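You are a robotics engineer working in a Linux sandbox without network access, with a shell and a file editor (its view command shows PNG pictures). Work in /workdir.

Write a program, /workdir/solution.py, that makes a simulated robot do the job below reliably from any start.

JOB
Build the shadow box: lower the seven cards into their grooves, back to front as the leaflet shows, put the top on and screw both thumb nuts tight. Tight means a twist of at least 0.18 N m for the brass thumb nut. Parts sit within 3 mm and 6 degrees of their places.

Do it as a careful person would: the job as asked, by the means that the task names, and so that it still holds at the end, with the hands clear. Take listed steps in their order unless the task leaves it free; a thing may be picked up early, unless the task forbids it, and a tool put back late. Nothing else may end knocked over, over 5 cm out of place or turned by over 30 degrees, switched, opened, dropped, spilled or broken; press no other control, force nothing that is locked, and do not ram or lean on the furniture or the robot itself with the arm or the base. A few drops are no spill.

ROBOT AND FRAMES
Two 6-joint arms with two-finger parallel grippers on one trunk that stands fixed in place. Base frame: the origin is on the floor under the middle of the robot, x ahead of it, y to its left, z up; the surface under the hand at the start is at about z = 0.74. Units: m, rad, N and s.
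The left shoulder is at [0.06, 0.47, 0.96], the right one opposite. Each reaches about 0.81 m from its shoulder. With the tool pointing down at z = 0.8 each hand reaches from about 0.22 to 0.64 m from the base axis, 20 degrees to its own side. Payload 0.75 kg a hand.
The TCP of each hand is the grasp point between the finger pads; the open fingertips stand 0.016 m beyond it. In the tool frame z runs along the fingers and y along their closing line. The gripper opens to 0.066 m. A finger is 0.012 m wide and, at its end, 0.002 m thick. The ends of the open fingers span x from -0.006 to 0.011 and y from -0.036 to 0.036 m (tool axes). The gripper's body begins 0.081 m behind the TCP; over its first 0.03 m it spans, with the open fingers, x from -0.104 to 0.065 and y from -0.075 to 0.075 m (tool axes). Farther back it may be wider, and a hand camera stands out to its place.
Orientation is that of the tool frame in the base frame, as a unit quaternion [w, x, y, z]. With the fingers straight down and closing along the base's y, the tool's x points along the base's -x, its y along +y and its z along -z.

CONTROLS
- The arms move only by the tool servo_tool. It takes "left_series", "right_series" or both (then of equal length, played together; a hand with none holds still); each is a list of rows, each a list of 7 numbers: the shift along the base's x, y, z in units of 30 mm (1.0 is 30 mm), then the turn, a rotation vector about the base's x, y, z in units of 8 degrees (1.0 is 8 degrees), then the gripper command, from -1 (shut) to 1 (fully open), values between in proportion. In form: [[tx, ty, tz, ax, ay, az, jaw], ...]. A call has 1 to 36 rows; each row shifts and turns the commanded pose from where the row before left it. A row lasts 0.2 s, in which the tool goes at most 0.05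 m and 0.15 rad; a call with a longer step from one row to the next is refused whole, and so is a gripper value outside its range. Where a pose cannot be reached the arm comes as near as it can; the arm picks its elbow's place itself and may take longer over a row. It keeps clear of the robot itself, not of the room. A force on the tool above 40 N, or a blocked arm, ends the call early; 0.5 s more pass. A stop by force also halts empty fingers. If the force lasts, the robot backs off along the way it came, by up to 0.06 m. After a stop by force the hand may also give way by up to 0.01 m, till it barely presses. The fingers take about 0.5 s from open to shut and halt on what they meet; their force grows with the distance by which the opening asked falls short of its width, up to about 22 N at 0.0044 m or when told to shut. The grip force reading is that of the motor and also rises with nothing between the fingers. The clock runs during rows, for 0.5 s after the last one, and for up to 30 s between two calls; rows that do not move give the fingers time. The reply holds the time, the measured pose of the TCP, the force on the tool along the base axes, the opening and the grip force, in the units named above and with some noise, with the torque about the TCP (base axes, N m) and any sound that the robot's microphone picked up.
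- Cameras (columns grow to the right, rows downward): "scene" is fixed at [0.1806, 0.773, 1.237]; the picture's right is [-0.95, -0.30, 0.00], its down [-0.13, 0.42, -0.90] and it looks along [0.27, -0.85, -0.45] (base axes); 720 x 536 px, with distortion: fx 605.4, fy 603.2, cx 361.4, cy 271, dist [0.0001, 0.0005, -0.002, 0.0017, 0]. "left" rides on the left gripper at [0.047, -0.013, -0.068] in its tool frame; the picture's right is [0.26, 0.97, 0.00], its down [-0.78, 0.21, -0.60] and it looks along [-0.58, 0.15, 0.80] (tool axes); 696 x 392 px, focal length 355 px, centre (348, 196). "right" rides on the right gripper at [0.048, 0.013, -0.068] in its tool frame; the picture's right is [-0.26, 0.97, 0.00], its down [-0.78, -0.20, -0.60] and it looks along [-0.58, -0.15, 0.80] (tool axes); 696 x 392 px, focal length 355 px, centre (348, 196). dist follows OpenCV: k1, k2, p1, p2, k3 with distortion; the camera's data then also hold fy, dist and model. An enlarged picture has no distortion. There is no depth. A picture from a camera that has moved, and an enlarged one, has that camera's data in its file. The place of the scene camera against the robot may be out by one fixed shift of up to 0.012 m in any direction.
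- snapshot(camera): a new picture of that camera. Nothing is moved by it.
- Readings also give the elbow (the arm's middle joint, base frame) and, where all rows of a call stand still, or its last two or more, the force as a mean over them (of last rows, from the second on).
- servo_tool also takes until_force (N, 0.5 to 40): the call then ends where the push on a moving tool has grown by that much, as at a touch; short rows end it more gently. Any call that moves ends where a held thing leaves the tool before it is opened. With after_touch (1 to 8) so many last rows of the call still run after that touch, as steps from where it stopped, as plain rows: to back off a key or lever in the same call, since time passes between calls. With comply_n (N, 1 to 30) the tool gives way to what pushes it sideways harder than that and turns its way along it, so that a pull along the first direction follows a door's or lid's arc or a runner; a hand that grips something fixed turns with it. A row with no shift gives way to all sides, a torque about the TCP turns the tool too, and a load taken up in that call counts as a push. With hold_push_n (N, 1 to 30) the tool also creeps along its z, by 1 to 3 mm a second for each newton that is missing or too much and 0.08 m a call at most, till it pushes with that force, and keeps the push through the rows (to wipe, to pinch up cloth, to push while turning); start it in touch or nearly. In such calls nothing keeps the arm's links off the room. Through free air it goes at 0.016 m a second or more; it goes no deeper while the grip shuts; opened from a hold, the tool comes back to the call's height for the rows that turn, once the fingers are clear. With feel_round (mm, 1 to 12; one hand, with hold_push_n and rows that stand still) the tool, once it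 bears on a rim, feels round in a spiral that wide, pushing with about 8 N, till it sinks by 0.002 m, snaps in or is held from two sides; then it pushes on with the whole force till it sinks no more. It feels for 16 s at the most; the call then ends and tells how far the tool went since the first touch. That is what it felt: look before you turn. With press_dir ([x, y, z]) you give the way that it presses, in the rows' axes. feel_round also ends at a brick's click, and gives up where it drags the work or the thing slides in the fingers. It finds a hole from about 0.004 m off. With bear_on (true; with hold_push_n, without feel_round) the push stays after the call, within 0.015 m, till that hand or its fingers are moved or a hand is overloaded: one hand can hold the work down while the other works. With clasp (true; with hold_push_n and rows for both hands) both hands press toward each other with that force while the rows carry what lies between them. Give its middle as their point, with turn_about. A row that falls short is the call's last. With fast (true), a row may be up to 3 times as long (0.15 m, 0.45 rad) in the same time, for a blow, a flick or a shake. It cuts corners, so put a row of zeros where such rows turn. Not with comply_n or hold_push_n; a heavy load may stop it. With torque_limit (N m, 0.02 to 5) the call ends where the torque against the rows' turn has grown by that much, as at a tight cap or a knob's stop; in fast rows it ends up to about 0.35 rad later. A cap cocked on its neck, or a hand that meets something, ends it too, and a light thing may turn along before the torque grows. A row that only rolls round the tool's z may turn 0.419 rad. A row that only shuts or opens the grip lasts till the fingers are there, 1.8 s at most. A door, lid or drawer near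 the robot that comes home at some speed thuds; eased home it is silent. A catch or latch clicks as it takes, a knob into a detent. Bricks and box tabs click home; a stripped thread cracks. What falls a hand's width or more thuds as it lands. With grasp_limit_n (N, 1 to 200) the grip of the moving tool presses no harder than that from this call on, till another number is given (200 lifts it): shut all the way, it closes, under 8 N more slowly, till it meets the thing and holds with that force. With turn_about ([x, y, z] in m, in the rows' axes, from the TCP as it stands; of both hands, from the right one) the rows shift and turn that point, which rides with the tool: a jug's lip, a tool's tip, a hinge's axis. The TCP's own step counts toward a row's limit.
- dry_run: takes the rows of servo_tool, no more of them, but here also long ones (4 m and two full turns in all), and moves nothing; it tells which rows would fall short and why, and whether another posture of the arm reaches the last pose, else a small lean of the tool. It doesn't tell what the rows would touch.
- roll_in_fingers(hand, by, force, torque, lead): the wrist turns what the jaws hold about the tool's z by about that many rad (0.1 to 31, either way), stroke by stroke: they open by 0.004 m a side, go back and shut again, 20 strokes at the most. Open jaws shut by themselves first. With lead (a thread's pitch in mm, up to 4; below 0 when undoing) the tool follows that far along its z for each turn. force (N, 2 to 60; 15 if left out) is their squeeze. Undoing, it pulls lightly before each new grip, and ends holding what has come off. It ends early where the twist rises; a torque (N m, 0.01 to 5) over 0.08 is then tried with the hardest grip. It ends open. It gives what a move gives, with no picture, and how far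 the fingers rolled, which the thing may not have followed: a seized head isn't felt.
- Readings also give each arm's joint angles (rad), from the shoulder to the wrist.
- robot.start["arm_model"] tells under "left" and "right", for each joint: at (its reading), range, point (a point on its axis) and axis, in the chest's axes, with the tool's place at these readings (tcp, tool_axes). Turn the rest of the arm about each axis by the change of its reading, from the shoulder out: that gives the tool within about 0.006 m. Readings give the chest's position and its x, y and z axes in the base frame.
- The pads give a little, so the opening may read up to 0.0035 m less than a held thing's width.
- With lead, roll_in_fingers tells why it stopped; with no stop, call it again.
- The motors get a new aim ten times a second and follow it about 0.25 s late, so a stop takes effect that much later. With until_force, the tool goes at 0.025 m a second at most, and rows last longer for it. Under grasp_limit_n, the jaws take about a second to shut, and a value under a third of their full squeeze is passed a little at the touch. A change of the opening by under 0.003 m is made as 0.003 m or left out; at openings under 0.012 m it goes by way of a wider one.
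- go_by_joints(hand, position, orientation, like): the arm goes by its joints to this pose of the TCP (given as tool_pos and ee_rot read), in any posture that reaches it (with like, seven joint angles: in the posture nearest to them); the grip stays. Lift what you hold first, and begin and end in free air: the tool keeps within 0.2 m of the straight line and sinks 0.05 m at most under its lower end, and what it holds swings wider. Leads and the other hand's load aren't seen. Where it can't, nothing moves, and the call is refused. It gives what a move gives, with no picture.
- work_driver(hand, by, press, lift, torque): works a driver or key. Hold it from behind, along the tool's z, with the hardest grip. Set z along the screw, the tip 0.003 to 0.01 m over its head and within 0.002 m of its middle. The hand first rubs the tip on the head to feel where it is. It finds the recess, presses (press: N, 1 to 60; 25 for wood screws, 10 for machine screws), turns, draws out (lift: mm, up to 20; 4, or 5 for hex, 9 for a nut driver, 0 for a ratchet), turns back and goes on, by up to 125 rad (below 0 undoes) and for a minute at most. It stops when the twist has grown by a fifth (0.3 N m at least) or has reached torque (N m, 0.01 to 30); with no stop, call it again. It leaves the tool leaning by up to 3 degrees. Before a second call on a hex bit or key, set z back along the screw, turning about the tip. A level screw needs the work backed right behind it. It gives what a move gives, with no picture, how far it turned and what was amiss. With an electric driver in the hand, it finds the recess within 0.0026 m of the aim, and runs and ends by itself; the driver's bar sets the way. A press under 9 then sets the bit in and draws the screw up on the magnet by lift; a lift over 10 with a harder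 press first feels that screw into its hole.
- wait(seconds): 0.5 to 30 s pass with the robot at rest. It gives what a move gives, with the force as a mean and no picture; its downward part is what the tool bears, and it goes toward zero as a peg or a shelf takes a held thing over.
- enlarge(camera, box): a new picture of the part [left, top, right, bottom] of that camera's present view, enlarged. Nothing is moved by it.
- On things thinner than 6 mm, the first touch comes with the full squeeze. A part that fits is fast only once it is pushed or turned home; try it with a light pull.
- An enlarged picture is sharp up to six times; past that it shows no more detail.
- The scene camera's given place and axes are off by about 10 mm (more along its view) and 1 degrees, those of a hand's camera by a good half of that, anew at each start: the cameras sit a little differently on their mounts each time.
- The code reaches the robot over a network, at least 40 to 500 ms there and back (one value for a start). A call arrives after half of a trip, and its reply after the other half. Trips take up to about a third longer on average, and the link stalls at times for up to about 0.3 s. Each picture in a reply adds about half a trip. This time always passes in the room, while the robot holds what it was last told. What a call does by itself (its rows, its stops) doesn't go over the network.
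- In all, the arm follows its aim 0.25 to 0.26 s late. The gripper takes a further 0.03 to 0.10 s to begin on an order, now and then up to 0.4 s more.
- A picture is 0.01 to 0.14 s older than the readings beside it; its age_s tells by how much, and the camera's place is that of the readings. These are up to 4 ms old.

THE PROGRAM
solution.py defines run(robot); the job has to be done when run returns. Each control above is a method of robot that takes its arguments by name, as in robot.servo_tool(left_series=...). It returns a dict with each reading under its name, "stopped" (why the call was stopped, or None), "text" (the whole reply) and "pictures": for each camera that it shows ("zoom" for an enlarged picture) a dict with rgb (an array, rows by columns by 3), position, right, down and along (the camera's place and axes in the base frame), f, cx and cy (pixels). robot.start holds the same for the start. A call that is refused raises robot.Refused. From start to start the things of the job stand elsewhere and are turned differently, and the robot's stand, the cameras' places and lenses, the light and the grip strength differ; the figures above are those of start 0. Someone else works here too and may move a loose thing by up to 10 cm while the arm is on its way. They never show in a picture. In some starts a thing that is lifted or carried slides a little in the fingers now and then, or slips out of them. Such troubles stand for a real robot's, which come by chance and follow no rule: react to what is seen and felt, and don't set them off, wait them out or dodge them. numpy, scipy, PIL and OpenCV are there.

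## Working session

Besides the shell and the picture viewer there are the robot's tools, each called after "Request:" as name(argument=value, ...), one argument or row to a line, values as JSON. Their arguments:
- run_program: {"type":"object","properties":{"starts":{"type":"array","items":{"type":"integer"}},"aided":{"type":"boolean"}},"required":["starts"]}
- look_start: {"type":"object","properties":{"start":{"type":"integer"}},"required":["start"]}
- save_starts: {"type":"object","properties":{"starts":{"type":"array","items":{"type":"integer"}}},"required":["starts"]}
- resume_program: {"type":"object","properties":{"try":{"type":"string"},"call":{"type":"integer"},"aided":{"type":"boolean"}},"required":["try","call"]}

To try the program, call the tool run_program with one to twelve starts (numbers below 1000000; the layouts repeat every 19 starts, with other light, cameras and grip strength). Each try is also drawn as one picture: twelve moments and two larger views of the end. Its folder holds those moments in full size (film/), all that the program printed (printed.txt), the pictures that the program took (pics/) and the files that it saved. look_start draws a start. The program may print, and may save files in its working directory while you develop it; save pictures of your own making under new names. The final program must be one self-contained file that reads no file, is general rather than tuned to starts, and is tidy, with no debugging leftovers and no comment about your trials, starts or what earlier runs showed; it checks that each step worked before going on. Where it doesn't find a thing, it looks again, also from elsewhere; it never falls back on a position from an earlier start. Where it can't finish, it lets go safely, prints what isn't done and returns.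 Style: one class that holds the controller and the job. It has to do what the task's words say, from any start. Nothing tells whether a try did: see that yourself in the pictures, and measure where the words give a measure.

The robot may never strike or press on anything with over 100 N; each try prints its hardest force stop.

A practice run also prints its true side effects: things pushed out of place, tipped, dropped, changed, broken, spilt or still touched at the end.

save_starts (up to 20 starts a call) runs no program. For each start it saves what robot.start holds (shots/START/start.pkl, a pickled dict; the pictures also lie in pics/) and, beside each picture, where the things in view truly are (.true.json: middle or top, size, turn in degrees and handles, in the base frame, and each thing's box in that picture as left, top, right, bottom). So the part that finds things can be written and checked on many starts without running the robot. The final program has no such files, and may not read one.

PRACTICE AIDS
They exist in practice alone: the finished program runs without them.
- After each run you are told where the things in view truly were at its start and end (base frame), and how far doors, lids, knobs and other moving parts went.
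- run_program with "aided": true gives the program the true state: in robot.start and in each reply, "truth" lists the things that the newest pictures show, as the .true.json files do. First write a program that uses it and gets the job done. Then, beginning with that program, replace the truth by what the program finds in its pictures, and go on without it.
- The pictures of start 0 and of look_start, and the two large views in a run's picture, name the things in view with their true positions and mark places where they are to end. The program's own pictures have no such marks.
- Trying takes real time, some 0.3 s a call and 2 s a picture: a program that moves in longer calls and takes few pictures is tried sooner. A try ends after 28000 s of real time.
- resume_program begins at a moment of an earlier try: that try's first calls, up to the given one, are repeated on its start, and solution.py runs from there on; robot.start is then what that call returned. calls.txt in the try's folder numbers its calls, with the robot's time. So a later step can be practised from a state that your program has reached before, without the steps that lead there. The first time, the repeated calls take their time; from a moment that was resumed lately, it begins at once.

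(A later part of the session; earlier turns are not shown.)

```bash
cd /workdir && cat src/j_nuts.py src/k_job.py
```

```text
    # The nuts

    def measure_nut(self, pic, guess):
        """The pose in the tool's frame of the nut that is near the fingers."""
        eye = self.eyes[pic["hand"]]
        slips = [pivot(NUT_GRIP, tip * DEG * guess[1, :3]) for tip in range(-30, 31, 5)]
        T, quality = fit_held(pic, NUT, inv(eye) @ guess, slips, 0.1 * pic["f"], [0.01, 0.01, 0.01, 0.03, 0.03, 0.001], slide=True)
        if quality < 0.55:
            self.note("nut", quality)
            raise Trouble("the nut is not at the fingers")
        self.note("nut", quality, untwist(inv(guess) @ eye @ T) * [1e3, 1e3, 1e3, 57, 57, 57], (eye @ T)[:3, 3] / MM,
                  "in frame", (inv(self.frame) @ self.camera(pic) @ T)[:3, 3] / MM)
        return eye @ T

    def measure_nut_and_box(self, hand, guess):
        """Measure the nut, and the box under it, in one picture by that hand."""
        pic = self.look(hand)
        nut = self.measure_nut(pic, guess)
        back = inv(self.camera(pic))
        blockers = [(NUT, back @ self.tool(hand) @ nut)]
        T, quality, _ = fit(pic, self.shape, [back @ self.frame], 0.08 * pic["f"], [0.005] * 3 + [0.01] * 3, blockers, slide=True)
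        self.note("box", quality, None if T is None else untwist(inv(self.frame) @ inv(back) @ T) * [1e3, 1e3, 1e3, 57, 57, 57])
        if quality > 0.4:
            self.frame = inv(back) @ T
        return nut

    def nut_is_on(self, hand, side):
        """Whether the other hand sees a nut sit on the thread of that side's stud."""
        seat = shift(0, SIDE[side] * STUD_Y, THREAD_TOP)
        pic = self.see_with_frame(hand, [(NUT, self.frame @ seat)])
        expected = inv(self.camera(pic)) @ self.frame @ seat
        T, quality, _ = fit(pic, NUT, [expected], 0.015 * pic["f"], [0.002] * 3 + [0.03, 0.03, 0.001], slide=True, reaches=(5, 3, 2))
        self.note("nut on", quality, None if T is None else untwist(inv(expected) @ T) * [1e3, 1e3, 1e3, 57, 57, 57])
        return quality > 0.5

    def put_nut_on(self, side):
        if self.again and self.nut_is_on("right", side):
            return
        nut = level(self.find("nut")[:3, 3], 0)
        hand, stud = self.nearer_hand(nut[:3, 3]), SIDE[side] * STUD_Y
        self.watch(OTHER[hand])
        ends = [self.frame @ level([0, stud, STUD_TOP + 0.015], turn) for turn in np.arange(0, 360, 15) * DEG]
        held, end = self.round_grip(hand, NUT_GRIP, nut, ends)
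        turn = inv(ends[0]) @ end
        self.travel(hand, nut @ inv(held) @ shift(z=-0.045))
        seen = self.tool(hand) @ self.measure_nut(self.look(hand), inv(self.tool(hand)) @ nut)
        nut = level(seen[:3, 3], 0)
        self.grasp(hand, nut @ inv(held), 0.042, 25.4 * MM)
        held = inv(self.tool(hand)) @ nut

        def holding_at(height, aside=(0, 0)):
            return self.frame @ shift(aside[0], stud + aside[1], height) @ turn @ inv(held)

        self.carry(hand, holding_at(STUD_TOP + 0.03))
        self.see_with_frame(hand, [(NUT, self.tool(hand) @ held)])
        for aside in SEARCH:
            self.move(hand, holding_at(STUD_TOP + 0.014), pace=0.012)
            held = self.measure_nut_and_box(hand, held)
            self.line_up(hand, holding_at(STUD_TOP + 0.004, aside), [held[:3, 3]], 0.8 * MM)
            self.move(hand, holding_at(THREAD_TOP - 0.002, aside), pace=0.006, pressing=True)
            held = self.measure_nut_and_box(hand, held)
            nut = inv(self.frame) @ self.tool(hand) @ held
            self.note("hole", (nut[:3, 3] - [0, stud, 0]) / MM, np.arccos(nut[2, 2]) / DEG)
            if nut[2, 3] < THREAD_TOP + 0.0045 and norm(nut[:2, 2]) < 10 * DEG:
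                break
            self.rise(hand, 0.015, pace=0.012)
        else:
            raise Trouble("it does not go onto its stud")
        self.release(hand, 0.04)
        if not self.nut_is_on(hand, side):
            raise Trouble("it does not sit on its stud")

    def wrist(self, hand):
        """The last joint's angle, counted the way that tightens."""
        return -SIDE[hand] * self.angles(hand)[5]

    def roll(self, hand, by, rate=0.41, **options):
        """Set the jaws, then turn the last joint alone."""
        count = int(abs(by) / rate) + 1
        return self.play(hand, [np.zeros(6)] + [np.r_[0, 0, 0, self.spindles[hand] * by / count]] * count, **options)

    def find_spindle(self, hand, by):
        """Learn the axis of the commanded pose, from which the tool sags, by the wobble of a roll in free air."""
        self.spindles[hand] = before = self.reading(hand)[:3, 2]
        turn = rotmat(before * by)
        self.roll(hand, by)
        wobble = np.linalg.lstsq(turn - np.eye(3), self.reading(hand)[:3, 2] - before, rcond=1e-3)[0]
        self.spindles[hand] = unit(before + turn @ wobble)
        self.note("wobble", wobble * 1e3)

    def steady_box(self, hand):
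        """Hold the box by the nut on the hand's side, too lightly to undo it."""
        nut = self.frame @ shift(0, SIDE[hand] * STUD_Y, NUT_SEAT + 0.003)
        grip = self.pinch(hand, apply(nut, [0, 0, 0.01]), yaw_of(self.frame), 55 * DEG) @ shift(z=0.004)
        self.jaws[hand] = 0.05
        self.travel(hand, shift(z=0.02) @ grip @ shift(z=-0.03))
        self.move(hand, grip @ shift(z=-0.025))
        seen = self.tool(hand) @ self.measure_nut(self.look(hand), inv(self.tool(hand)) @ nut)
        grip = pose((seen - nut)[:3, 3]) @ grip
        self.move(hand, grip, pace=0.012)
        self.settle(hand, grip, 1.8 * MM)
        if self.grip(hand, 0, grasp_limit_n=12) < 0.02:
            raise Trouble("the other hand missed its hold")

    def centre_on_nut(self, hand):
        """Bring the fingers round the nut, just over the top and with the wrist's axis on the stud. Returns the nut's height."""
        seat = shift(0, SIDE[hand] * STUD_Y, NUT_SEAT)
        for _ in range(5):
            nut = self.tool(hand) @ self.measure_nut_and_box(hand, inv(self.tool(hand)) @ self.frame @ seat @ shift(z=0.003))
            goal = tool_pose([*nut[:2, 3], (self.frame @ seat)[2, 3] + 0.019], yaw_of(self.frame) + 90 * DEG) @ shift(-0.7 * MM)
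            off = apply(inv(goal), self.tool(hand)[:3, 3])
            self.note("off", off / MM)
            if (np.abs(off) < [2 * MM, 3.5 * MM, 1.9 * MM]).all():
                break
            if off[2] < -0.015:
                self.settle(hand, shift(z=0.018) @ goal, 2.5 * MM)
            self.move(hand, goal, pace=0.012)
            self.settle(hand, goal, 1.4 * MM, 3)
        return (inv(self.frame @ seat) @ nut)[2, 3]

    def firm_up(self, hand):
        """Turn the gripped nut on in small steps. Returns the greatest twist that the wrist bore over two of them."""
        twists, most = [0], 0
        while len(twists) < 10 and most < FIRM:
            self.play(hand, [np.r_[0, 0, 0, self.spindles[hand] * 0.04]] + [np.zeros(6)] * 2)
            if self.state[hand + "_opening"] < 0.021:
                break
            twists.append(-np.dot(self.state[hand + "_wrist_torque"], self.reading(hand)[:3, 2]))
            self.note("twist", twists[-1], self.state[hand + "_opening"], self.wrist(hand), self.state[hand + "_finger_force"])
            most = max(most, np.mean(twists[-2:]))
        return most

    def tighten(self, hand):
        """Screw the nut on the hand's side down, stroke by stroke, while the other hand holds the box."""
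        self.steady_box(OTHER[hand])
        for _ in range(4):
            self.jaws[hand] = 0.036
            self.travel(hand, tool_pose(apply(self.frame, [0, SIDE[hand] * STUD_Y, 0.155]), yaw_of(self.frame) - 50 * DEG))
            self.find_spindle(hand, -140 * DEG)
            for _ in range(20):
                height, start = self.centre_on_nut(hand), self.wrist(hand)
                self.note("height", height / MM)
                self.jaws[hand] = 0
                if self.roll(hand, min(3.6, 2.6 - start), 0.41 if height > 1.3 * MM else 0.2, torque_limit=0.12):
                    break
                self.jaws[hand] = 0.036
                self.roll(hand, start - self.wrist(hand))
            else:
                raise Trouble("the nut does not run down")
            borne = self.firm_up(hand) if height < 2.5 * MM else 0
            self.release(hand, 0.036)
            if borne > TIGHT:
                break
        else:
            raise Trouble("the nut does not get tight")
        print(f"The {hand} nut is down and bore {borne:.2f} N m.")
        self.grip(OTHER[hand], 0.05, grasp_limit_n=200)
        self.release(OTHER[hand], 0.05)
    # The job

    def let_go(self):
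        """Put what the hands hold back where it was taken, and lift them clear."""
        for hand in SIDE:
            if hand in self.taken and not self.is_empty(hand):
                self.rise(hand, 0.03)
                self.travel(hand, shift(z=0.03) @ self.taken[hand], 0.23)
                self.settle(hand, shift(z=0.02) @ self.taken[hand])
                self.move(hand, self.taken[hand], pace=0.008, pressing=True)
            self.grip(hand, min(self.state[hand + "_opening"] + 0.02, OPEN), grasp_limit_n=200)
            self.release(hand, self.jaws[hand])

    def recover(self):
        """Empty the hands and make sure of the frame's place."""
        self.let_go()
        if self.home is not None:
            try:
                self.see_with_frame("right")
            except Trouble:
                self.seek_frame()

    def attempt(self, name, step, *arguments):
        """Do a step, starting it anew where it goes wrong. Returns whether it is done."""
        for count in range(5):
            self.again = count > 0
            try:
                self.note("STEP", name)
                if self.again:
                    self.recover()
                step(*arguments)
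                return True
            except Trouble as trouble:
                self.note("TROUBLE", name, trouble)
                print(f"Trouble with {name}: {trouble}.")
        return False

    def clear_hands(self, holding):
        if holding:
            self.let_go()
        for hand, side in SIDE.items():
            self.park(hand, side * 0.28)

    def build(self):
        steps = [("finding the parts", self.survey), ("drawing the frame near", self.draw_frame_near)]
        steps += [(f"putting the {colour} card in", self.insert_card, colour) for colour in CARDS]
        steps += [("putting the top on", self.put_top_on)]
        steps += [(f"putting the {side} nut on", self.put_nut_on, side) for side in SIDE]
        steps += [(f"tightening the {side} nut", self.tighten, side) for side in ("right", "left")]
        steps += [("putting the box back", self.put_box_back)]
        while steps and self.attempt(*steps[0]):
            del steps[0]
        self.attempt("clearing the hands", self.clear_hands, bool(steps))
        print("Not done: " + "; ".join(step[0] for step in steps) + "." if steps else "The shadow box is built.")
        self.note("DONE", len(steps))


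def run(robot):
    ShadowBox(robot).build()
```

```bash
cd /workdir && cat src/a_geometry.py src/b_models.py src/c_fit.py
```

```text
"""Build the shadow box: seven cards into their grooves, the top on, both thumb nuts tight.

Every part is found by its colour and then measured by fitting an outline model to the edges in a
hand camera's picture. The arms' joint offsets are calibrated on the frame. While one hand sets a
part in, the other one watches it and the frame together.
"""
import cv2
import numpy as np
from numpy.linalg import inv, norm
from scipy.optimize import least_squares
from scipy.spatial.transform import Rotation

MM = 0.001
DEG = np.pi / 180
SIDE = {"left": 1, "right": -1}
OTHER = {"left": "right", "right": "left"}
DOWN = np.diag([-1.0, 1.0, -1.0])
JOINTS = [0, 1, 3, 4, 5, 6]
OPEN = 0.066
REACH = 0.592
FINGERTIP, PALM = np.array([[3.8, 0, 16], [0, 0, -100]]) * MM

# The cards from back to front, as the leaflet shows them.
CARDS = ["yellow", "pink", "purple", "blue", "teal", "green", "black"]
GROOVES = dict(zip(CARDS, np.linspace(27, -27, 7) * MM))
CARD_HEIGHT, STUD_Y = 84 * MM, 67 * MM

# A card's lower corners, and the frame's studs, which are also the top's holes.
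CORNERS, STUDS = (np.array([[0, y, 0], [0, -y, 0]]) for y in (59 * MM, STUD_Y))

# Where the fingertips take the top and a nut.
KNOB, NUT_GRIP = np.array([[0, 0, 10.5], [0, 0, 5.5]]) * MM

# Where a part is tried, one place after the other, round the place at which it is seen to belong.
SEARCH = np.array([(0, 0), (0, 0), (0, -1), (0, 1), (1, 0), (-1, 0), (1, -1), (-1, 1), (1, 1), (-1, -1)]) * 1.3 * MM

# Heights over the frame's foot.
GROOVE_FOOT, WALL_TOP, NUT_SEAT, THREAD_TOP, STUD_TOP = np.array([10, 95, 100.6, 105.7, 116]) * MM

# Twists as the wrist reads them, with its own friction: the least that proves 0.18 N m, and the one aimed at.
TIGHT, FIRM = 0.235, 0.3

# Ranges of hue, saturation and brightness, with the tray's floor as white.
PAINTS = {"yellow": ((37, 60), (0.58, 1), (0.25, 2)), "pink": ((315, 352), (0.22, 0.7), (0.35, 2)),
          "purple": ((252, 290), (0.3, 1), (0.15, 2)), "blue": ((208, 242), (0.42, 1), (0.15, 2)),
          "teal": ((165, 200), (0.4, 1), (0.15, 2)), "green": ((90, 145), (0.33, 1), (0.12, 2)),
          "black": ((0, 360), (0, 0.35), (0, 0.3)), "oak": ((20, 34.5), (0.37, 0.72), (0.15, 1.1)),
          "brass": ((32, 54), (0.62, 1), (0.2, 2)), "tray": ((0, 360), (0, 0.14), (0.5, 2))}


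class Trouble(Exception):
    """A step could not be done."""


# Poses are 4 x 4 matrices.

def rotmat(vector):
    return cv2.Rodrigues(np.array(vector, float))[0]


def rotvec(matrix):
    return Rotation.from_matrix(matrix).as_rotvec()


def pose(place=(0, 0, 0), axes=np.eye(3)):
    result = np.eye(4)
    result[:3, :3], result[:3, 3] = axes, place
    return result


def shift(x=0, y=0, z=0):
    return pose((x, y, z))


def level(place, yaw):
    return pose(place, rotmat([0, 0, yaw]))


def yaw_of(T):
    return np.arctan2(T[1, 0] - T[0, 1], T[0, 0] + T[1, 1])


def twist(step):
    return pose(step[:3], rotmat(step[3:]))


def pivot(point, turn):
    return pose(point) @ pose(axes=rotmat(turn)) @ pose(-point)


def untwist(T):
    return np.r_[T[:3, 3], rotvec(T[:3, :3])]


def apply(T, points):
    return np.asarray(points) @ T[:3, :3].T + T[:3, 3]


def unit(vectors):
    return vectors / np.maximum(norm(vectors, axis=-1, keepdims=True), 1e-12)


def wrap(angle, period=2 * np.pi):
    return (angle + period / 2) % period - period / 2


def tool_pose(place, yaw, lean=(0, 0)):
    """The tool pointing down, turned by yaw and then leant about the x and y axes."""
    return pose(place, rotmat([*lean, 0]) @ rotmat([0, 0, yaw]) @ DOWN)


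def tool_angles(T):
    """Yaw and lean of a tool pose."""
    axis = np.cross([0, 0, -1], T[:3, 2])
    lean = unit(axis) * np.arctan2(norm(axis), -T[2, 2])
    return np.r_[yaw_of(rotmat(-lean) @ T[:3, :3] @ DOWN), lean[:2]]


def between(start, end, pace):
    """Poses along the straight way from start to end, one for each row."""
    a, b = (np.r_[T[:3, 3], tool_angles(T)] for T in (start, end))
    turn = abs(b[3] - a[3]) + norm(b[4:] - a[4:])
    count = int(max(norm(b[:3] - a[:3]) / pace, turn / min(0.12, 5 * pace))) + 1
    return [tool_pose(v[:3], v[3], v[4:]) for v in np.linspace(a, b, count + 1)[1:]]


def forward(arm, angles):
    """The tool's pose and its Jacobian."""
    T, axes, points = np.eye(4), [], []
    for axis, point, angle in zip(arm["axes"], arm["points"], angles - arm["zero"]):
        axes.append(T[:3, :3] @ axis)
        points.append(apply(T, point))
        turn = rotmat(axis * angle)
        T = T @ pose(point - turn @ point, turn)
    T = T @ arm["tool"]
    return T, np.hstack([np.cross(axes, T[:3, 3] - points), axes]).T


def inverse(arm, goal, angles):
    """The joint angles next to the given ones that put the tool at goal."""
    for _ in range(40):
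        T, J = forward(arm, angles)
        error = np.r_[goal[:3, 3] - T[:3, 3], rotvec(goal[:3, :3] @ T[:3, :3].T)]
        if np.abs(error).max() < 1e-5:
            break
        step = np.linalg.solve(J.T @ J + 1e-5 * np.eye(6), J.T @ error)
        angles = angles + step / max(1, np.abs(step).max() / 0.3)
    return angles
# A model is a set of convex solids with their edges. Sizes are given in mm.

def loft(low, high, fine=False):
    """The solid between two polygons. The edges of a fine one are fitted only from close by."""
    low, high = np.array(low, float) * MM, np.array(high, float) * MM
    n = len(low)
    k = np.arange(n)
    after = np.roll(k, -1)
    caps = [np.cross(p[1] - p[0], p[2] - p[1]) for p in (low, high)]
    normals = unit(np.vstack([np.cross(low[after] - low, high - low)] + caps))
    anchors = np.vstack([low, low[0], high[0]])
    corners = np.vstack([low, high])
    normals *= np.sign(((anchors - corners.mean(0)) * normals).sum(1))[:, None]
    return dict(corners=corners, planes=np.c_[normals, (normals * anchors).sum(1)],
                a=np.vstack([low, low, high]), b=np.vstack([high, low[after], high[after]]),
                n1=normals[np.r_[k, k, k]], n2=normals[np.r_[np.roll(k, 1), [n] * n, [n + 1] * n]],
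                fine=np.full(3 * n, fine))


def rectangle(x, y, z):
    return [(x[0], y[0], z), (x[1], y[0], z), (x[1], y[1], z), (x[0], y[1], z)]


def block(x, y, z, fine=False):
    return loft(rectangle(x, y, z[0]), rectangle(x, y, z[1]), fine)


def cone(x, y, z, radii, fine=False, sides=16):
    a = np.arange(sides) * 2 * np.pi / sides
    return loft(*[np.c_[x + r * np.cos(a), y + r * np.sin(a), np.full(sides, h)] for r, h in zip(radii, z)], fine)


def with_edges(solid, count):
    """The solid with only so many of its edges."""
    return {**solid, **{key: solid[key][:count] for key in ("a", "b", "n1", "n2", "fine")}}


def model(solids, creases=True):
    result = {key: np.concatenate([s[key] for s in solids]) for key in ("a", "b", "n1", "n2", "fine", "planes")}
    result["crease"] = ((result["n1"] * result["n2"]).sum(1) < 0.8) & creases
    result["hulls"] = [s["corners"] for s in solids]
    result["first"] = np.cumsum([0] + [len(s["planes"]) for s in solids[:-1]])
    return result


def frame_solids():
    """Origin on the tray under the middle of the base, x toward the back."""
    inside, rail = (-60, 60), (-39.1, -34.3)
    solids = [block((-47.3, 47), (-82, 82), (3.6, 10)), block((34.6, 38.7), inside, (10, 94.8)),
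              block(rail, inside, (89.7, 94.8)), block(rail, inside, (10, 17.1), True)]
    for s in (1, -1):
        wall = [(60, 10), (74, 10), (74, 95), (62, 95), (60, 88.6)]
        solids += [loft(*[[(x, s * y, z) for y, z in wall] for x in (-39.1, 38.3)]),
                   block(rail, (s * 54.6, s * 60), (17.1, 89.7), True),
                   cone(0, s * 67, (95, 114.9), (2.3, 2.3), sides=12),
                   cone(0, s * 67, (114.9, 116.6), (2.3, 1), True, 12)]
        rib = [(-3, 10), (3, 10), (3, 88.6), (1, 95), (-1, 95), (-3, 88.6)]
        for middle in np.arange(8) * 9 - 31.5:
            solids.append(loft(*[[(middle + x, s * y, z) for x, z in rib] for y in (54.5, 62)], True))
    return solids


def top_solids(x=0, y=0, z=0):
    return ([block((x - 43.2, x + 43.2), (y - 80, y + 80), (z, z + 5.7)), cone(x, y, (z + 9, z + 22.2), (10.7, 10.7), True)]
            + [cone(x, y + hole, (z + 4.7, z + 5.7), (3.25, 3.25), True, 12) for hole in (-67, 67)])


def card_solid(x=0, z=0):
    """Origin in the middle of the lower edge, x through the card."""
    outline = [(-56.8, 0), (56.8, 0), (59, 7), (59, 84), (-59, 84), (-59, 7)]
    return loft(*[[(x + face, y, z + height) for y, height in outline] for face in (-1.2, 1.2)])


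def finger_model(opening, whole=False):
    """Both fingers in the tool's frame: the outlines of their ends, or all the room that they take."""
    x, y, z = ((-25, 23), (6, 33), -50) if whole else ((-13.9, 16.15), (3.55, 17.15), -20)
    half, solids = opening / MM / 2, []
    for s in (1, -1):
        finger = loft(rectangle((-1.2, 8.8), s * (half + np.array([0.1, 1.75])), 16), rectangle(x, s * (half + np.array(y)), z))
        solids.append(with_edges(finger, 8))
    return model(solids, creases=False)


FRAME, TOP, CARD = model(frame_solids()), model(top_solids()), model([card_solid()], creases=False)
BULK = model([block((-48, 48), (-83, 83), (0, 120))])
NUT = model([cone(0, 0, (3.8, 13), (12.85, 12.85), sides=24), cone(0, 0, (12, 13), (2.8, 2.8), True, 12)])
# Fitting models to pictures. T is the pose of the model in the camera's frame.

def project(pic, points):
    return pic["f"] * points[..., :2] / np.maximum(points[..., 2:], 1e-3) + [pic["cx"], pic["cy"]]


def hidden(shape, eye, points, margin):
    """Which of the points the shape, grown by margin, hides from the eye."""
    normals, distance = shape["planes"][:, :3], shape["planes"][:, 3] + margin
    slope = (eye - points) @ normals.T
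    t = (distance - points @ normals.T) / np.where(np.abs(slope) < 1e-12, 1e-12, slope)
    enter = np.maximum.reduceat(np.where(slope < 0, t, 0), shape["first"], axis=1)
    leave = np.minimum.reduceat(np.where(slope >= 0, t, 1), shape["first"], axis=1)
    return (np.maximum(enter, 0) < np.minimum(leave, 1)).any(1)


def edge_points(pic, shape, T, spacing, fine=True, blockers=()):
    """Points on the edges in view, with their pixels and the edges' outward normals in the picture."""
    eye = inv(T)[:3, 3]
    a, b = shape["a"], shape["b"]
    front1, front2 = (((eye - a) * shape[n]).sum(1) > 0 for n in ("n1", "n2"))
    edges = np.flatnonzero(((front1 != front2) | (front1 & shape["crease"])) & (fine | ~shape["fine"]))
    along = project(pic, apply(T, b[edges])) - project(pic, apply(T, a[edges]))
    length = norm(along, axis=1)
    count = np.clip(np.round(length / spacing), length > 2, 150).astype(int)
    owner = np.repeat(np.arange(len(edges)), count)
    t = (np.arange(len(owner)) - (np.cumsum(count) - count)[owner] + 0.5) / count[owner]
    points = a[edges][owner] + t[:, None] * (b - a)[edges][owner]
    seen = apply(T, points)
    pixels = project(pic, seen)
    size = np.array(pic["clear"].shape[::-1])
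    keep = (seen[:, 2] > 0.02) & ((pixels > 4) & (pixels < size - 4)).all(1)
    keep[keep] = pic["clear"][tuple(pixels[keep, ::-1].astype(int).T)]
    keep[keep] = ~hidden(shape, eye, points[keep], -0.25 * MM)
    for other, place in blockers:
        back = inv(place)
        keep[keep] = ~hidden(other, back[:3, 3], apply(back, seen[keep]), 0.5 * MM)
    normals = (unit(along)[:, ::-1] * [-1, 1])[owner]
    outward = project(pic, apply(T, points + MM * (shape["n1"] + shape["n2"])[edges][owner])) - pixels
    normals[(normals * outward).sum(1) < 0] *= -1
    return points[keep], pixels[keep], normals[keep]


def sample(image, pixels):
    return cv2.remap(image, np.float32(pixels), None, cv2.INTER_LINEAR, borderMode=cv2.BORDER_REPLICATE)


def nearby_edges(pic, pixels, normals, reach):
    """Offsets and strengths of the three strongest edges along each normal; with paint, only where it ends."""
    steps = np.arange(-reach - 2, reach + 2.01, 0.5)
    profile = 0
    for aside in (-2, 0, 2):
        at = (pixels + aside * normals[:, ::-1] * [1, -1])[:, None] + steps[:, None] * normals[:, None]
        profile += sample(pic["tone"], at) / 3
    slope = np.sqrt(((profile[:, 2:] - profile[:, :-2]) ** 2).mean(2))
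    middle = slope[:, 1:-1]
    contrast = middle / (profile[:, 2:-2].mean(2) + 25)
    peaks = np.where((middle > slope[:, :-2]) & (middle >= slope[:, 2:]) & (contrast > 0.012), contrast, 0)
    if "paint" in pic:
        inner, outer = (sample(pic["paint"], pixels[:, None] + (steps[2:-2, None] + d) * normals[:, None]) for d in (-2.5, 2.5))
        peaks *= inner - outer > 0.3
    k = np.argsort(-peaks, axis=1)[:, :3]
    strength = np.take_along_axis(peaks, k, 1)
    strength[strength < 0.25 * strength[:, :1]] = 0
    a, b, c = (np.take_along_axis(slope, k + i, 1) for i in range(3))
    offsets = steps[k + 2] + 0.25 * (a - c) / np.minimum(a - 2 * b + c, -1e-9)
    return np.where(strength > 0, offsets, 1e3), strength


def refine(pic, shape, T, spread, blockers=(), reaches=(8, 5, 3, 2)):
    """Pull the model onto the nearest edges; spread is how far it may shift and turn in its own axes.

    Returns the pose, the share of its edges that were found, and the fit's information matrix.
    """
    start, prior = inv(T), np.diag(np.array(spread, float) ** -2)
    for reach in reaches:
        points, pixels, normals = edge_points(pic, shape, T, 6, reach < 4, blockers)
        if len(points) < 10:
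            return T, 0, prior
        offsets, strength = nearby_edges(pic, pixels, normals, reach)
        targets = (pixels * normals).sum(1)[:, None] + offsets
        for width in np.linspace(reach, max(reach / 2, 1.3), 4):
            seen = apply(T, points)
            misses = targets - (project(pic, seen) * normals).sum(1)[:, None]
            weights = np.minimum(strength / 0.05, 1) * np.maximum(1 - (misses / width) ** 2, 0) ** 2
            best = np.arange(len(points)), weights.argmax(1)
            miss, weight = misses[best], weights[best]
            depth = seen[:, 2:]
            pull = pic["f"] / depth * np.c_[normals, -(normals * seen[:, :2] / depth).sum(1)] @ T[:3, :3]
            J = np.c_[pull, np.cross(points, pull)] / width
            information = J.T @ (J * weight[:, None]) + prior
            T = T @ twist(np.linalg.solve(information, J.T @ (weight * miss) / width - prior @ untwist(start @ T)))
    return T, weight.mean(), information


def edge_maps(pic, cell=3):
    """For twelve directions, a coarse map of how well the picture's edges agree with it."""
    if "maps" not in pic:
        tone = pic["paint"] if "paint" in pic else np.log(pic["tone"] + 25)
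        gx, gy = (np.atleast_3d(cv2.Sobel(tone, cv2.CV_32F, *d, scale=1 / 8)) for d in ((1, 0), (0, 1)))
        xx, yy, xy = (cv2.blur(v.mean(2), (3, 3)) for v in (gx * gx, gy * gy, gx * gy))
        size = np.hypot(xx - yy, 2 * xy) + 1e-9
        strong = np.minimum(np.sqrt(size) / 0.03, 1)
        pic["maps"] = []
        for angle in np.arange(12, dtype=np.float32) * np.float32(np.pi / 6):
            agree = strong * np.maximum(((xx - yy) * np.cos(angle) + 2 * xy * np.sin(angle)) / size, 0) ** 4
            agree = cv2.GaussianBlur(cv2.dilate(agree, np.ones((cell + 1, cell + 1))), (0, 0), cell / 2)[::cell, ::cell]
            pic["maps"].append(agree - 0.6 * cv2.GaussianBlur(agree, (0, 0), 6))
    return pic["maps"]


def fit(pic, shape, guesses, radius, spread, blockers=(), slide=False, reaches=(8, 5, 3, 2), cell=3):
    """Move each guess over the picture by up to radius pixels and refine the likeliest ones.

    A guess is moved by turning it about the camera or, with slide, by shifting it.
    """
    n = int(radius / cell) + 1
    maps = [np.pad(m, n + 1) for m in edge_maps(pic, cell)]
    found = []
    for T in guesses:
        points, pixels, normals = edge_points(pic, shape, T, 3 * cell, False, blockers)
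        if len(points) < 10:
            continue
        directions = np.round(np.arctan2(normals[:, 1], normals[:, 0]) / np.pi * 12).astype(int) % 12
        cells = np.round(pixels / cell).astype(int) + 1
        votes = sum(maps[d][v:v + 2 * n + 1, u:u + 2 * n + 1] for (u, v), d in zip(cells, directions))
        move = (np.array(np.unravel_index(votes.argmax(), votes.shape))[::-1] - n) * cell
        ray = np.r_[pixels.mean(0) - [pic["cx"], pic["cy"]], pic["f"]]
        if slide:
            moved = shift(*move / pic["f"] / np.mean(1 / apply(T, points)[:, 2]))
        else:
            moved = pose(axes=rotmat(np.cross(unit(ray), unit(ray + [*move, 0]))))
        found.append((votes.max() / len(points), moved @ T))
    found.sort(key=lambda item: -item[0])
    fits = [refine(pic, shape, T, spread, blockers, reaches) for _, T in found[:4]]
    return max(fits, key=lambda item: item[1], default=(None, 0, None))


def fit_held(pic, shape, T, slips, *arguments, **options):
    """Fit a held thing at T and, unless that matches well, also after each of the slips that it may have made."""
    found = fit(pic, shape, [T], *arguments, **options)
    if found[1] < 0.85:
        found = max(found, fit(pic, shape, [T @ slip for slip in slips], *arguments, **options), key=lambda item: item[1])
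    return found[:2]


def soften(image):
    return cv2.GaussianBlur(np.float32(image), (0, 0), 0.8)


def variant(pic, **changes):
    return {**{key: value for key, value in pic.items() if key != "maps"}, **changes}


def painted(pic, colour):
    """The picture with a map of where it has that colour."""
    low, high = np.float32(PAINTS[colour]).T.copy()
    hsv = cv2.cvtColor(pic["tone"] / pic["white"], cv2.COLOR_RGB2HSV)
    return variant(pic, paint=soften((cv2.inRange(hsv, low, high) > 0) & pic["clear"]))


def silhouette(pic, shape, T, grow=0):
    mask = np.zeros(pic["rgb"].shape[:2], np.uint8)
    for hull in shape["hulls"]:
        corners = apply(T, hull)
        if corners[:, 2].min() > 0.002:
            cv2.fillConvexPoly(mask, cv2.convexHull(np.int32(project(pic, corners) * 8)), 1, shift=3)
    return cv2.dilate(mask, np.ones((2 * grow + 1, 2 * grow + 1))) > 0


def painted_share(pic, shape, T):
    """How much of the shape has the picture's paint, where a share of two thirds counts as all."""
    inside = pic["paint"][silhouette(pic, shape, T) & pic["clear"]]
    return min(1.5 * inside.mean(), 1) if inside.size else 0
```

```bash
cd /workdir && cat src/e_robot.py src/f_find.py
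```

```text
class ShadowBox:
    """The controller of both arms and the job."""

    def __init__(self, robot):
        self.robot = robot
        self.state = robot.start
        self.arms, self.mounts = {}, {}
        chest = pose(self.state["chest position"], Rotation.from_matrix(np.transpose(self.state["chest axes"])).as_matrix())
        for hand in SIDE:
            given = self.state["arm_model"][hand]
            axes = Rotation.from_matrix(np.transpose(given["tool_axes"])).as_matrix()
            self.arms[hand] = dict(zero=np.array(given["at"])[JOINTS], tool=chest @ pose(given["tcp"], axes),
                                   axes=unit(np.array(given["axis"])[JOINTS]) @ chest[:3, :3].T,
                                   points=apply(chest, np.array(given["point"])[JOINTS]))
            self.mounts[hand] = inv(self.reading(hand)) @ self.stated_camera(self.state["pictures"][hand])
        self.lenses, self.eyes, self.whites = self.state["pictures"], dict(self.mounts), {}
        self.offsets = {hand: np.zeros(6) for hand in SIDE}
        self.slack = {hand: np.zeros(6) for hand in SIDE}
        self.jaws = {hand: OPEN for hand in SIDE}
        self.spindles = {hand: self.reading(hand)[:3, 2] for hand in SIDE}
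        self.floor = 0.745
        self.frame, self.home, self.rim = None, None, None
        self.solids, self.shape = frame_solids(), FRAME
        self.places, self.taken = {}, {}
        self.again = False

    # The arms

    def call(self, name, **arguments):
        try:
            reply = getattr(self.robot, name)(**arguments)
        except self.robot.Refused as refusal:
            raise Trouble(f"the robot refuses: {refusal}") from refusal
        if "left_tool_pos" in reply:
            self.state = reply
        return reply

    def reading(self, hand):
        w, x, y, z = self.state[hand + "_ee_rot"]
        return pose(self.state[hand + "_tool_pos"], Rotation.from_quat([x, y, z, w]).as_matrix())

    def angles(self, hand):
        """The joint readings, sharpened by the tool's reading."""
        return inverse(self.arms[hand], self.reading(hand), np.array(self.state[hand + "_joint angles"])[JOINTS])

    def tool(self, hand):
        """Where the tool truly is."""
        return forward(self.arms[hand], self.angles(hand) + self.offsets[hand])[0]

    def stretch(self, hand, T):
        """The distance from the shoulder to the wrist with the tool at T."""
        arm = self.arms[hand]
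        return norm(apply(T @ inv(arm["tool"]), arm["points"][4]) - arm["points"][1])

    def is_awkward(self, hand, T):
        """Whether the tool can't get to T, or leans so far there that the gripper's body hangs lower than the fingers."""
        return self.stretch(hand, T) > REACH + 0.008 or norm(tool_angles(T)[1:]) > 47 * DEG

    def play(self, hand, steps, **options):
        """Send steps of shift and turn. Returns why the arm was stopped, if it was."""
        rows = [[*(step[:3] / 0.03).tolist(), *(step[3:] / (8 * DEG)).tolist(), 2 * self.jaws[hand] / OPEN - 1] for step in steps]
        for step in steps:
            self.spindles[hand] = rotmat(step[3:]) @ self.spindles[hand]
        for first in range(0, len(rows), 36):
            stopped = self.call("servo_tool", **{hand + "_series": rows[first:first + 36]}, **options)["stopped"]
            if stopped:
                return stopped
        return None

    def move(self, hand, *goals, pace=0.03, jaw=None, pressing=False):
        """Go straight through the goals; each joint's friction is overcome by leading it.

        What a pressing move falls short by is taken back at the start of the next one.
        """
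        arm, offsets = self.arms[hand], self.offsets[hand]
        if jaw is not None:
            self.jaws[hand] = jaw
        path = [self.tool(hand)]
        for goal in goals:
            path += between(path[-1], goal, pace)
        angles, lead = self.angles(hand), 0.0
        aims = [angles + self.slack[hand]]
        for T in path[1:] + path[-1:]:
            before, angles = angles, inverse(arm, T, angles + offsets) - offsets
            stiction = np.array([2.5, 7 + 31 * self.stretch(hand, T), 6, 2, 4, 2.5]) / 1000
            lead = np.clip(lead + np.clip(20 * (angles - before), -stiction, stiction), -stiction, stiction)
            aims.append(angles + lead)
        aims = [forward(arm, aim)[0] for aim in aims + [angles]]
        stopped = self.play(hand, [np.r_[b[:3, 3] - a[:3, 3], rotvec(b[:3, :3] @ a[:3, :3].T)] for a, b in zip(aims, aims[1:])])
        self.slack[hand] = (angles - self.angles(hand)) * (pressing and not stopped)
        return stopped

    def miss(self, hand, goal):
        """How far the tool is from the goal: the distance, and the angle."""
        error = untwist(inv(goal) @ self.tool(hand))
        return norm(error[:3]), norm(error[3:])

    def settle(self, hand, goal, within=1.2 * MM, tries=4):
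        for _ in range(tries):
            distance, angle = self.miss(hand, goal)
            if distance < within and angle < 8 * within:
                break
            self.move(hand, goal, pace=0.015)

    def reachable(self, hand, T):
        """T, drawn in toward the shoulder as far as needed."""
        inward = unit((self.arms[hand]["points"][1] - T[:3, 3]) * [1, 1, 0])
        while self.stretch(hand, T) > REACH and T[0, 3] > 0.1:
            T = pose(2 * MM * inward) @ T
        return T

    def rise(self, hand, by, pace=0.02):
        self.move(hand, self.reachable(hand, shift(z=by) @ self.tool(hand)), pace=pace)

    def travel(self, hand, goal, clear=0.17):
        """Go to the goal by way of a height at which the hand clears everything on the tray."""
        way = [shift(z=self.floor + clear - T[2, 3]) @ T for T in (self.tool(hand), goal) if T[2, 3] < self.floor + clear]
        self.move(hand, *[self.reachable(hand, T) for T in way + [goal]])

    def carry(self, hand, goal):
        """Lift what the hand has taken to the goal's height, and go there."""
        self.rise(hand, 0.025, pace=0.012)
        self.rise(hand, goal[2, 3] - self.tool(hand)[2, 3], pace=0.03)
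        self.move(hand, goal)

    def line_up(self, hand, goal, points, within):
        """Go to the goal till those points of the tool's frame are within that much of their places, in x and y."""
        for _ in range(7):
            self.move(hand, goal, pace=0.012)
            off = np.abs(apply(self.tool(hand) - goal, points))[:, :2]
            self.note("off", off.ravel() / MM)
            if (off < within).all():
                break
        if off.max() > 8 * MM:
            raise Trouble("the arm cannot line it up")

    def park(self, hand, y):
        self.travel(hand, tool_pose([0.3, y, 1.0], 0))

    def grip(self, hand, opening, **options):
        self.jaws[hand] = opening
        self.play(hand, np.zeros((1, 6)), **options)
        return self.state[hand + "_opening"]

    def is_empty(self, hand):
        return self.state[hand + "_opening"] < 0.4 * MM

    def grasp(self, hand, grip, opening, width):
        """Come down to the grip's pose with that opening, and shut the jaws on a thing of that width."""
        self.move(hand, shift(z=0.02) @ grip, jaw=opening)
        self.settle(hand, shift(z=0.02) @ grip, 2.5 * MM)
        self.move(hand, grip, pace=0.012)
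        self.settle(hand, grip, 1.5 * MM)
        if abs(self.grip(hand, 0) + 1.5 * MM - width) > 4 * MM or self.is_empty(hand):
            raise Trouble("the fingers missed it")
        self.taken[hand] = self.tool(hand)
        self.note("grip", self.state[hand + "_opening"], self.state[hand + "_finger_force"])

    def release(self, hand, opening):
        self.grip(hand, opening)
        self.taken.pop(hand, None)
        self.rise(hand, 0.05)
        self.jaws[hand] = OPEN

    # The cameras

    @staticmethod
    def stated_camera(picture):
        axes = np.transpose([picture[key] for key in ("right", "down", "along")])
        return pose(picture["position"], Rotation.from_matrix(axes).as_matrix())

    def viewpoint(self, hand, target, azimuth, dip, distance):
        """The tool pose from which the hand's camera looks at the target."""
        eye = self.mounts[hand]
        along = np.array([np.cos(azimuth) * np.cos(dip), np.sin(azimuth) * np.cos(dip), -np.sin(dip)])
        across = np.array([-np.sin(azimuth), np.cos(azimuth), 0])
        own_along = eye[:3, 2]
        own_across = unit(np.array([0, 1, 0]) - own_along * own_along[1])
        axes = np.transpose([along, across, np.cross(along, across)]) @ [own_along, own_across, np.cross(own_along, own_across)]
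        return pose(target - distance * along - axes @ eye[:3, 3], axes)

    def look(self, hand, target=None, zoom=1):
        """A picture by the hand's camera, enlarged round the target if one is given."""
        if target is None:
            given = self.call("snapshot", camera=hand)["pictures"][hand]
            turned = np.eye(4)
        else:
            whole = self.lenses[hand]
            size = np.array(whole["rgb"].shape[1::-1])
            half = size / zoom / 2
            middle = project(whole, apply(inv(self.tool(hand) @ self.eyes[hand]), target))
            middle = np.clip(middle, half, size - half)
            box = [int(v) for v in np.round(np.r_[middle - half, middle + half])]
            given = self.call("enlarge", camera=hand, box=box)["pictures"]["zoom"]
            turned = pose(axes=(inv(self.reading(hand) @ self.mounts[hand]) @ self.stated_camera(given))[:3, :3])
        pic = {key: given[key] for key in ("rgb", "f", "cx", "cy")}
        pic.update(hand=hand, angles=self.angles(hand), opening=self.state[hand + "_opening"], turned=turned)
        return self.develop(pic)

    def develop(self, pic):
        hand = pic["hand"]
        fingers = finger_model(pic["opening"], whole=True)
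        pic["clear"] = ~silhouette(pic, fingers, inv(self.eyes[hand] @ pic["turned"]), 3)
        pic["tone"] = soften(pic["rgb"])
        if hand not in self.whites:
            colours = pic["tone"][pic["clear"]]
            bright = colours.max(1)
            grey = (bright > 0.6 * np.percentile(bright, 90)) & (np.ptp(colours, axis=1) < 0.2 * bright)
            self.whites[hand] = np.median(colours[grey] if grey.sum() > 100 else colours, axis=0)
        pic["white"] = self.whites[hand]
        return pic

    def camera(self, pic):
        hand = pic["hand"]
        return forward(self.arms[hand], pic["angles"] + self.offsets[hand])[0] @ self.eyes[hand] @ pic["turned"]

    def view(self, hand, target, azimuth, dip, distance, zoom=1):
        """Go and look at the target; the azimuth counts toward the side of the other hand, which makes room."""
        goal = self.viewpoint(hand, target, -SIDE[hand] * azimuth * DEG, dip * DEG, distance)
        if SIDE[hand] * apply(goal - self.tool(OTHER[hand]), PALM)[1] < 0.2:
            self.park(OTHER[hand], goal[1, 3] - SIDE[hand] * 0.28)
        self.travel(hand, goal)
        return self.look(hand, target if zoom > 1 else None, zoom)
    # Finding things

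    def find_eye(self, pic):
        """The camera's place on its hand, from the outlines of the open fingers."""
        hand = pic["hand"]
        bright = pic["rgb"].max(2, keepdims=True).repeat(3, 2)
        whole = variant(pic, clear=np.ones_like(pic["clear"]))
        fingers, spread = finger_model(pic["opening"]), [0.01] * 3 + [0.006] * 3
        guesses = [shift(x, y, z) @ inv(self.mounts[hand] @ pic["turned"]) for z in np.linspace(-0.016, 0.016, 9)
                   for x in np.linspace(-0.012, 0.012, 5) for y in np.linspace(-0.012, 0.012, 5)]
        T, _, _ = fit(variant(whole, tone=soften(np.clip(bright, 50, 125))), fingers, guesses, 21, spread,
                      slide=True, reaches=(10, 8, 5, 4))
        T, quality, _ = refine(variant(whole, tone=soften(bright)), fingers, T, spread, reaches=(3, 2))
        return quality, inv(pic["turned"] @ T)

    def on_plane(self, pic, pixel, height):
        """The point at that height over the tray's floor that the pixel shows."""
        camera = self.camera(pic)
        ray = camera[:3, :3] @ [pixel[0] - pic["cx"], pixel[1] - pic["cy"], pic["f"]]
        return camera[:3, 3] + ray * (self.floor + height - camera[2, 3]) / min(ray[2], -1e-6)

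    def patches(self, pic, height, least):
        """Where the picture's paint lies on the table in patches of at least that area, largest first."""
        joined = cv2.morphologyEx(np.uint8(pic["paint"] > 0.5), cv2.MORPH_CLOSE, np.ones((5, 5)))
        _, _, stats, middles = cv2.connectedComponentsWithStats(joined)
        found = []
        for area, pixel in zip(stats[1:, cv2.CC_STAT_AREA], middles[1:]):
            if area > 20:
                point = self.on_plane(pic, pixel, height)
                area *= (norm(point - self.camera(pic)[:3, 3]) / pic["f"]) ** 2
                if area > least and 0.15 < point[0] < 0.78 and abs(point[1]) < 0.65:
                    found.append((area, point - [0, 0, height]))
        return [point for _, point in sorted(found, key=lambda item: -item[0])[:4]]

    def fit_standing(self, pic, shape, guesses, within, spread, blockers=()):
        """Fit a thing that stands at the guesses' height, up to within from them. Returns its pose and the quality."""
        camera = self.camera(pic)
        back = inv(camera)
        middle = (shape["a"].max(0) + shape["a"].min(0)) / 2
        for radius in (within, 0.006):
            radius *= pic["f"] / norm(apply(back @ guesses[0], middle))
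            T, quality, _ = fit(pic, shape, [back @ guess for guess in guesses], min(radius, 150), spread, blockers)
            if T is None:
                return None, 0
            found = camera @ T
            height = guesses[0][2, 3] + middle[2] - self.floor
            guesses = [level(self.on_plane(pic, project(pic, apply(T, middle)), height) - middle, yaw_of(found))]
        return found, quality * self.share_in_view(pic, shape, T)

    @staticmethod
    def share_in_view(pic, shape, T):
        wide = variant(pic, cx=pic["cx"] + 500, cy=pic["cy"] + 500, clear=np.pad(np.ones_like(pic["clear"]), 500, "edge"))
        return len(edge_points(pic, shape, T, 6, False)[0]) / max(len(edge_points(wide, shape, T, 6, False)[0]), 1)

    def spot_frame(self, pic):
        """The frame's pose in the camera's frame and the quality, with nothing known of its place."""
        best = (None, 0)
        for point in self.patches(painted(pic, "oak"), 0.05, 0.005):
            guesses = []
            for yaw in np.arange(-30, 31, 10) * DEG:
                T = inv(self.camera(pic)) @ level(point, yaw)
                middle = apply(T, [0, 0, 0.05])
                guesses += [pose(middle * farther, rotmat(unit(middle) * roll * DEG)) @ T
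                            for roll in (-4, 0, 4) for farther in np.linspace(-0.12, 0.12, 7)]
            T, quality, _ = fit(pic, self.shape, guesses, 0.08 * pic["f"], [0.02] * 3 + [0.1] * 3)
            if quality > best[1] and self.share_in_view(pic, self.shape, T) > 0.6:
                best = (T, quality)
        return best

    def sight_frame(self, pic, blockers=()):
        """The frame's pose in the camera's frame and the quality, sought ever wider round where it was last seen."""
        expected = inv(self.camera(pic)) @ self.frame
        middle, steps = apply(expected, [0, 0, 0.05]), sorted(np.linspace(-0.1, 0.1, 7), key=abs)
        misjudged = [pose(middle * 0.6 * step, rotmat(unit(middle) * roll * DEG)) @ expected for step in steps for roll in (-3, 0, 3)]
        moved = [[expected @ level([x, y, 0], yaw * DEG) for y in steps for yaw in range(-30, 31, 5)] for x in steps]
        best = (None, 0)
        for guesses, radius in [([expected], 0.03), (misjudged, 0.08)] + [(row, 0.07) for row in moved]:
            T, quality, _ = fit(pic, self.shape, guesses, radius * pic["f"], [0.02] * 3 + [0.1] * 3, blockers)
            if quality > best[1] and self.share_in_view(pic, self.shape, T) > 0.3:
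                best = refine(pic, self.shape, T, [0.02] * 3 + [0.1] * 3, blockers)[:2]
            if best[1] > 0.6:
                break
        return best

    def spot(self, pic, part):
        """The pose and the quality of the best match for a loose part in the picture."""
        back = inv(self.camera(pic))
        pic = variant(pic, clear=pic["clear"] & ~silhouette(pic, BULK, back @ self.frame))
        if part in CARDS:
            pic = painted(pic, part)
            spread = [0.01, 0.01, 0.002, 0.005, 0.02, 0.05]
            found = [self.fit_standing(pic, CARD, [level(point, yaw) for yaw in np.arange(-84, 85, 6) * DEG], 0.05, spread)
                     for point in self.patches(pic, 0.04, 0.0005)]
        elif part == "nut":
            brass, spread = painted(pic, "brass"), [0.01, 0.01, 0.001, 0.003, 0.003, 0.01]
            found = [self.fit_standing(pic, NUT, [level(point, 0)], 0.01, spread) for point in self.patches(brass, 0.01, 0.0002)]
            found = [(T, quality * painted_share(brass, NUT, back @ T)) for T, quality in found if quality]
        else:
            oak, found = painted(pic, "oak"), []
            for point in self.patches(oak, 0.015, 0.002):
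                guesses = [back @ level(point + [0, 0, 0.009], yaw) for yaw in np.arange(0, 180, 6) * DEG]
                T, quality, _ = fit(pic, TOP, guesses, 0.12 * pic["f"], [0.02] * 3 + [0.1] * 3, reaches=(12, 8, 5, 3, 2))
                if quality:
                    found.append((inv(back) @ T, quality * self.share_in_view(pic, TOP, T) * painted_share(oak, TOP, T)))
        return max(found, key=lambda item: item[1], default=(None, 0))

    def nearer_hand(self, point):
        return "left" if point[1] > self.frame[1, 3] else "right"

    def find(self, part):
        """Look for a loose part: where it was last seen, and then all over the table."""
        targets = [self.places[part][:3, 3]] if part in self.places else []
        targets += [self.home[:3, 3] + [x, side * y, 0] for x, y in ((0, 0.32), (0, 0.16), (-0.15, 0.3), (-0.15, 0.1), (0.12, 0.3), (0, 0.45))
                    for side in (1, -1)]
        for target in targets:
            for _ in range(2):
                hand = self.nearer_hand(target)
                T, quality = self.spot(self.view(hand, target + [0, 0, 0.03], 0, 60, 0.31), part)
                self.note("find", part, quality, None if T is None else untwist(T) * [1e3, 1e3, 1e3, 57, 57, 57])
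                if quality < 0.25:
                    break
                if quality > (0.55 if part == "top" else 0.45) and norm((T[:3, 3] - target)[:2]) < 0.05:
                    self.places[part] = T
                    return T
                target = T[:3, 3]
        raise Trouble("it is nowhere to be seen")

    def calibrate(self, sightings, eyes):
        """Fit the joint offsets, the cameras' places and the frame's pose to the sightings. Returns each one's miss."""
        corners = np.array([[x, y, z] for x in (-0.039, 0.039) for y in (-0.074, 0.074) for z in (0, WALL_TOP)])
        first = self.camera(sightings[0][0]) @ sightings[0][1]
        start = np.r_[first[:2, 3], self.floor, yaw_of(first), np.zeros(24)]
        spread = np.r_[1, 1, 0.005, 1, ([0.012, 0.007, 0.012, 0.035, 0.035, 0.045] + [0.0005] * 3 + [0.003] * 3) * 2]

        def adopt(values):
            self.frame, self.floor = level(values[:3], values[3]), values[2]
            for hand, own in zip(SIDE, values[4:].reshape(2, 12)):
                self.offsets[hand], self.eyes[hand] = own[:6], eyes[hand] @ twist(own[6:])

        def misses(values):
            adopt(values)
            apart = [(project(pic, apply(inv(self.camera(pic)) @ self.frame, corners)) - project(pic, apply(T, corners))) / pic["f"]
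                     for pic, T in sightings]
            return np.r_[np.ravel(apart) / 0.002, (values - start) / spread]

        result = least_squares(misses, start, x_scale=0.01, loss="soft_l1")
        adopt(result.x)
        return norm(result.fun[:-len(start)].reshape(len(sightings), -1), axis=1) / 4

    def seek_frame(self):
        """Look from place to place till the frame shows. Returns the pictures that show it, each with its pose there."""
        for x, y in ((0.47, -0.02), (0.53, 0.08), (0.53, -0.12), (0.38, 0.08), (0.38, -0.12)):
            pics = [self.view(hand, np.array([x, y, 0.77]), 30, 50, 0.38) for hand in SIDE]
            spotted = [(pic, *self.spot_frame(pic)) for pic in pics]
            self.note("frame", [round(quality, 2) for _, _, quality in spotted])
            sightings = [(pic, T) for pic, T, quality in spotted if quality > 0.5]
            for pic, T in sightings:
                self.frame = self.camera(pic) @ T
                return sightings
        raise Trouble("the frame is nowhere to be seen")

    def survey(self):
        """Look over the table, find the frame and calibrate the arms on it."""
        pics = []
        for hand, side in SIDE.items():
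            for azimuth in (0, 25, -25):
                pic = self.view(hand, np.array([0.47, side * 0.26 - 0.02, 0.77]), azimuth, 55, 0.38)
                quality, eye = self.find_eye(pic)
                self.note("eye", hand, quality)
                if quality > 0.75:
                    break
            else:
                raise Trouble(f"the {hand} camera does not show its fingers")
            self.eyes[hand] = eye
            pics.append(self.develop(pic))
        sightings, eyes = self.seek_frame(), dict(self.eyes)
        self.calibrate(sightings, eyes)
        for hand in SIDE:
            for azimuth, dip in ((10, 40), (65, 30), (35, 35), (25, 55), (50, 45)):
                pic = self.view(hand, apply(self.frame, [0, 0, 0.055]), azimuth, dip, 0.28, 1.3)
                T, quality = self.sight_frame(pic)
                self.note("frame", quality)
                if quality > 0.5:
                    sightings.append((pic, T))
                if sum(seen["hand"] == hand for seen, _ in sightings) == 3:
                    break
        misses = self.calibrate(sightings, eyes)
        self.note("misses", misses)
        if misses.max() > 0.7 and len(sightings) > 5:
            del sightings[misses.argmax()]
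            misses = self.calibrate(sightings, eyes)
        self.note("calibrated", misses, self.frame[:3, 3] / MM, yaw_of(self.frame) / DEG)
        if len(misses) < 5 or misses.max() > 1.2:
            raise Trouble("the pictures of the frame do not agree")
        self.home = self.frame
        self.rim = self.find_rim(pics + [pic for pic, _ in sightings])
        pics = [self.view(hand, apply(self.frame, [0.01, side * 0.19, 0.05]), 8, 52, 0.33) for hand, side in SIDE.items()] + pics
        for part in CARDS + ["top", "nut"]:
            for pic in pics:
                T, quality = self.spot(pic, part)
                if quality > (0.55 if part == "top" else 0.45):
                    self.places[part] = T
                    self.note(part, quality, T[:3, 3] / MM, rotvec(T[:3, :3]) / DEG)
                    break

    def find_rim(self, pics):
        """The x at which the tray's free floor ends in front of the frame."""
        xs = self.frame[0, 3] - np.arange(0.056, 0.25, 0.004)
        points = np.stack(np.broadcast_arrays(xs[:, None], self.frame[1, 3] + np.linspace(-0.09, 0.09, 19), self.floor), 2)
        free = np.zeros(points.shape[:2], bool)
        for pic in pics:
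            pixels = project(pic, apply(inv(self.camera(pic)), points))
            free |= sample(np.pad(painted(pic, "tray")["paint"], 1), pixels + 1) > 0.5
        return xs[np.argmin(np.r_[free.mean(1)[:-1] > 0.85, False])]

    def note(self, *words):
        pass
```

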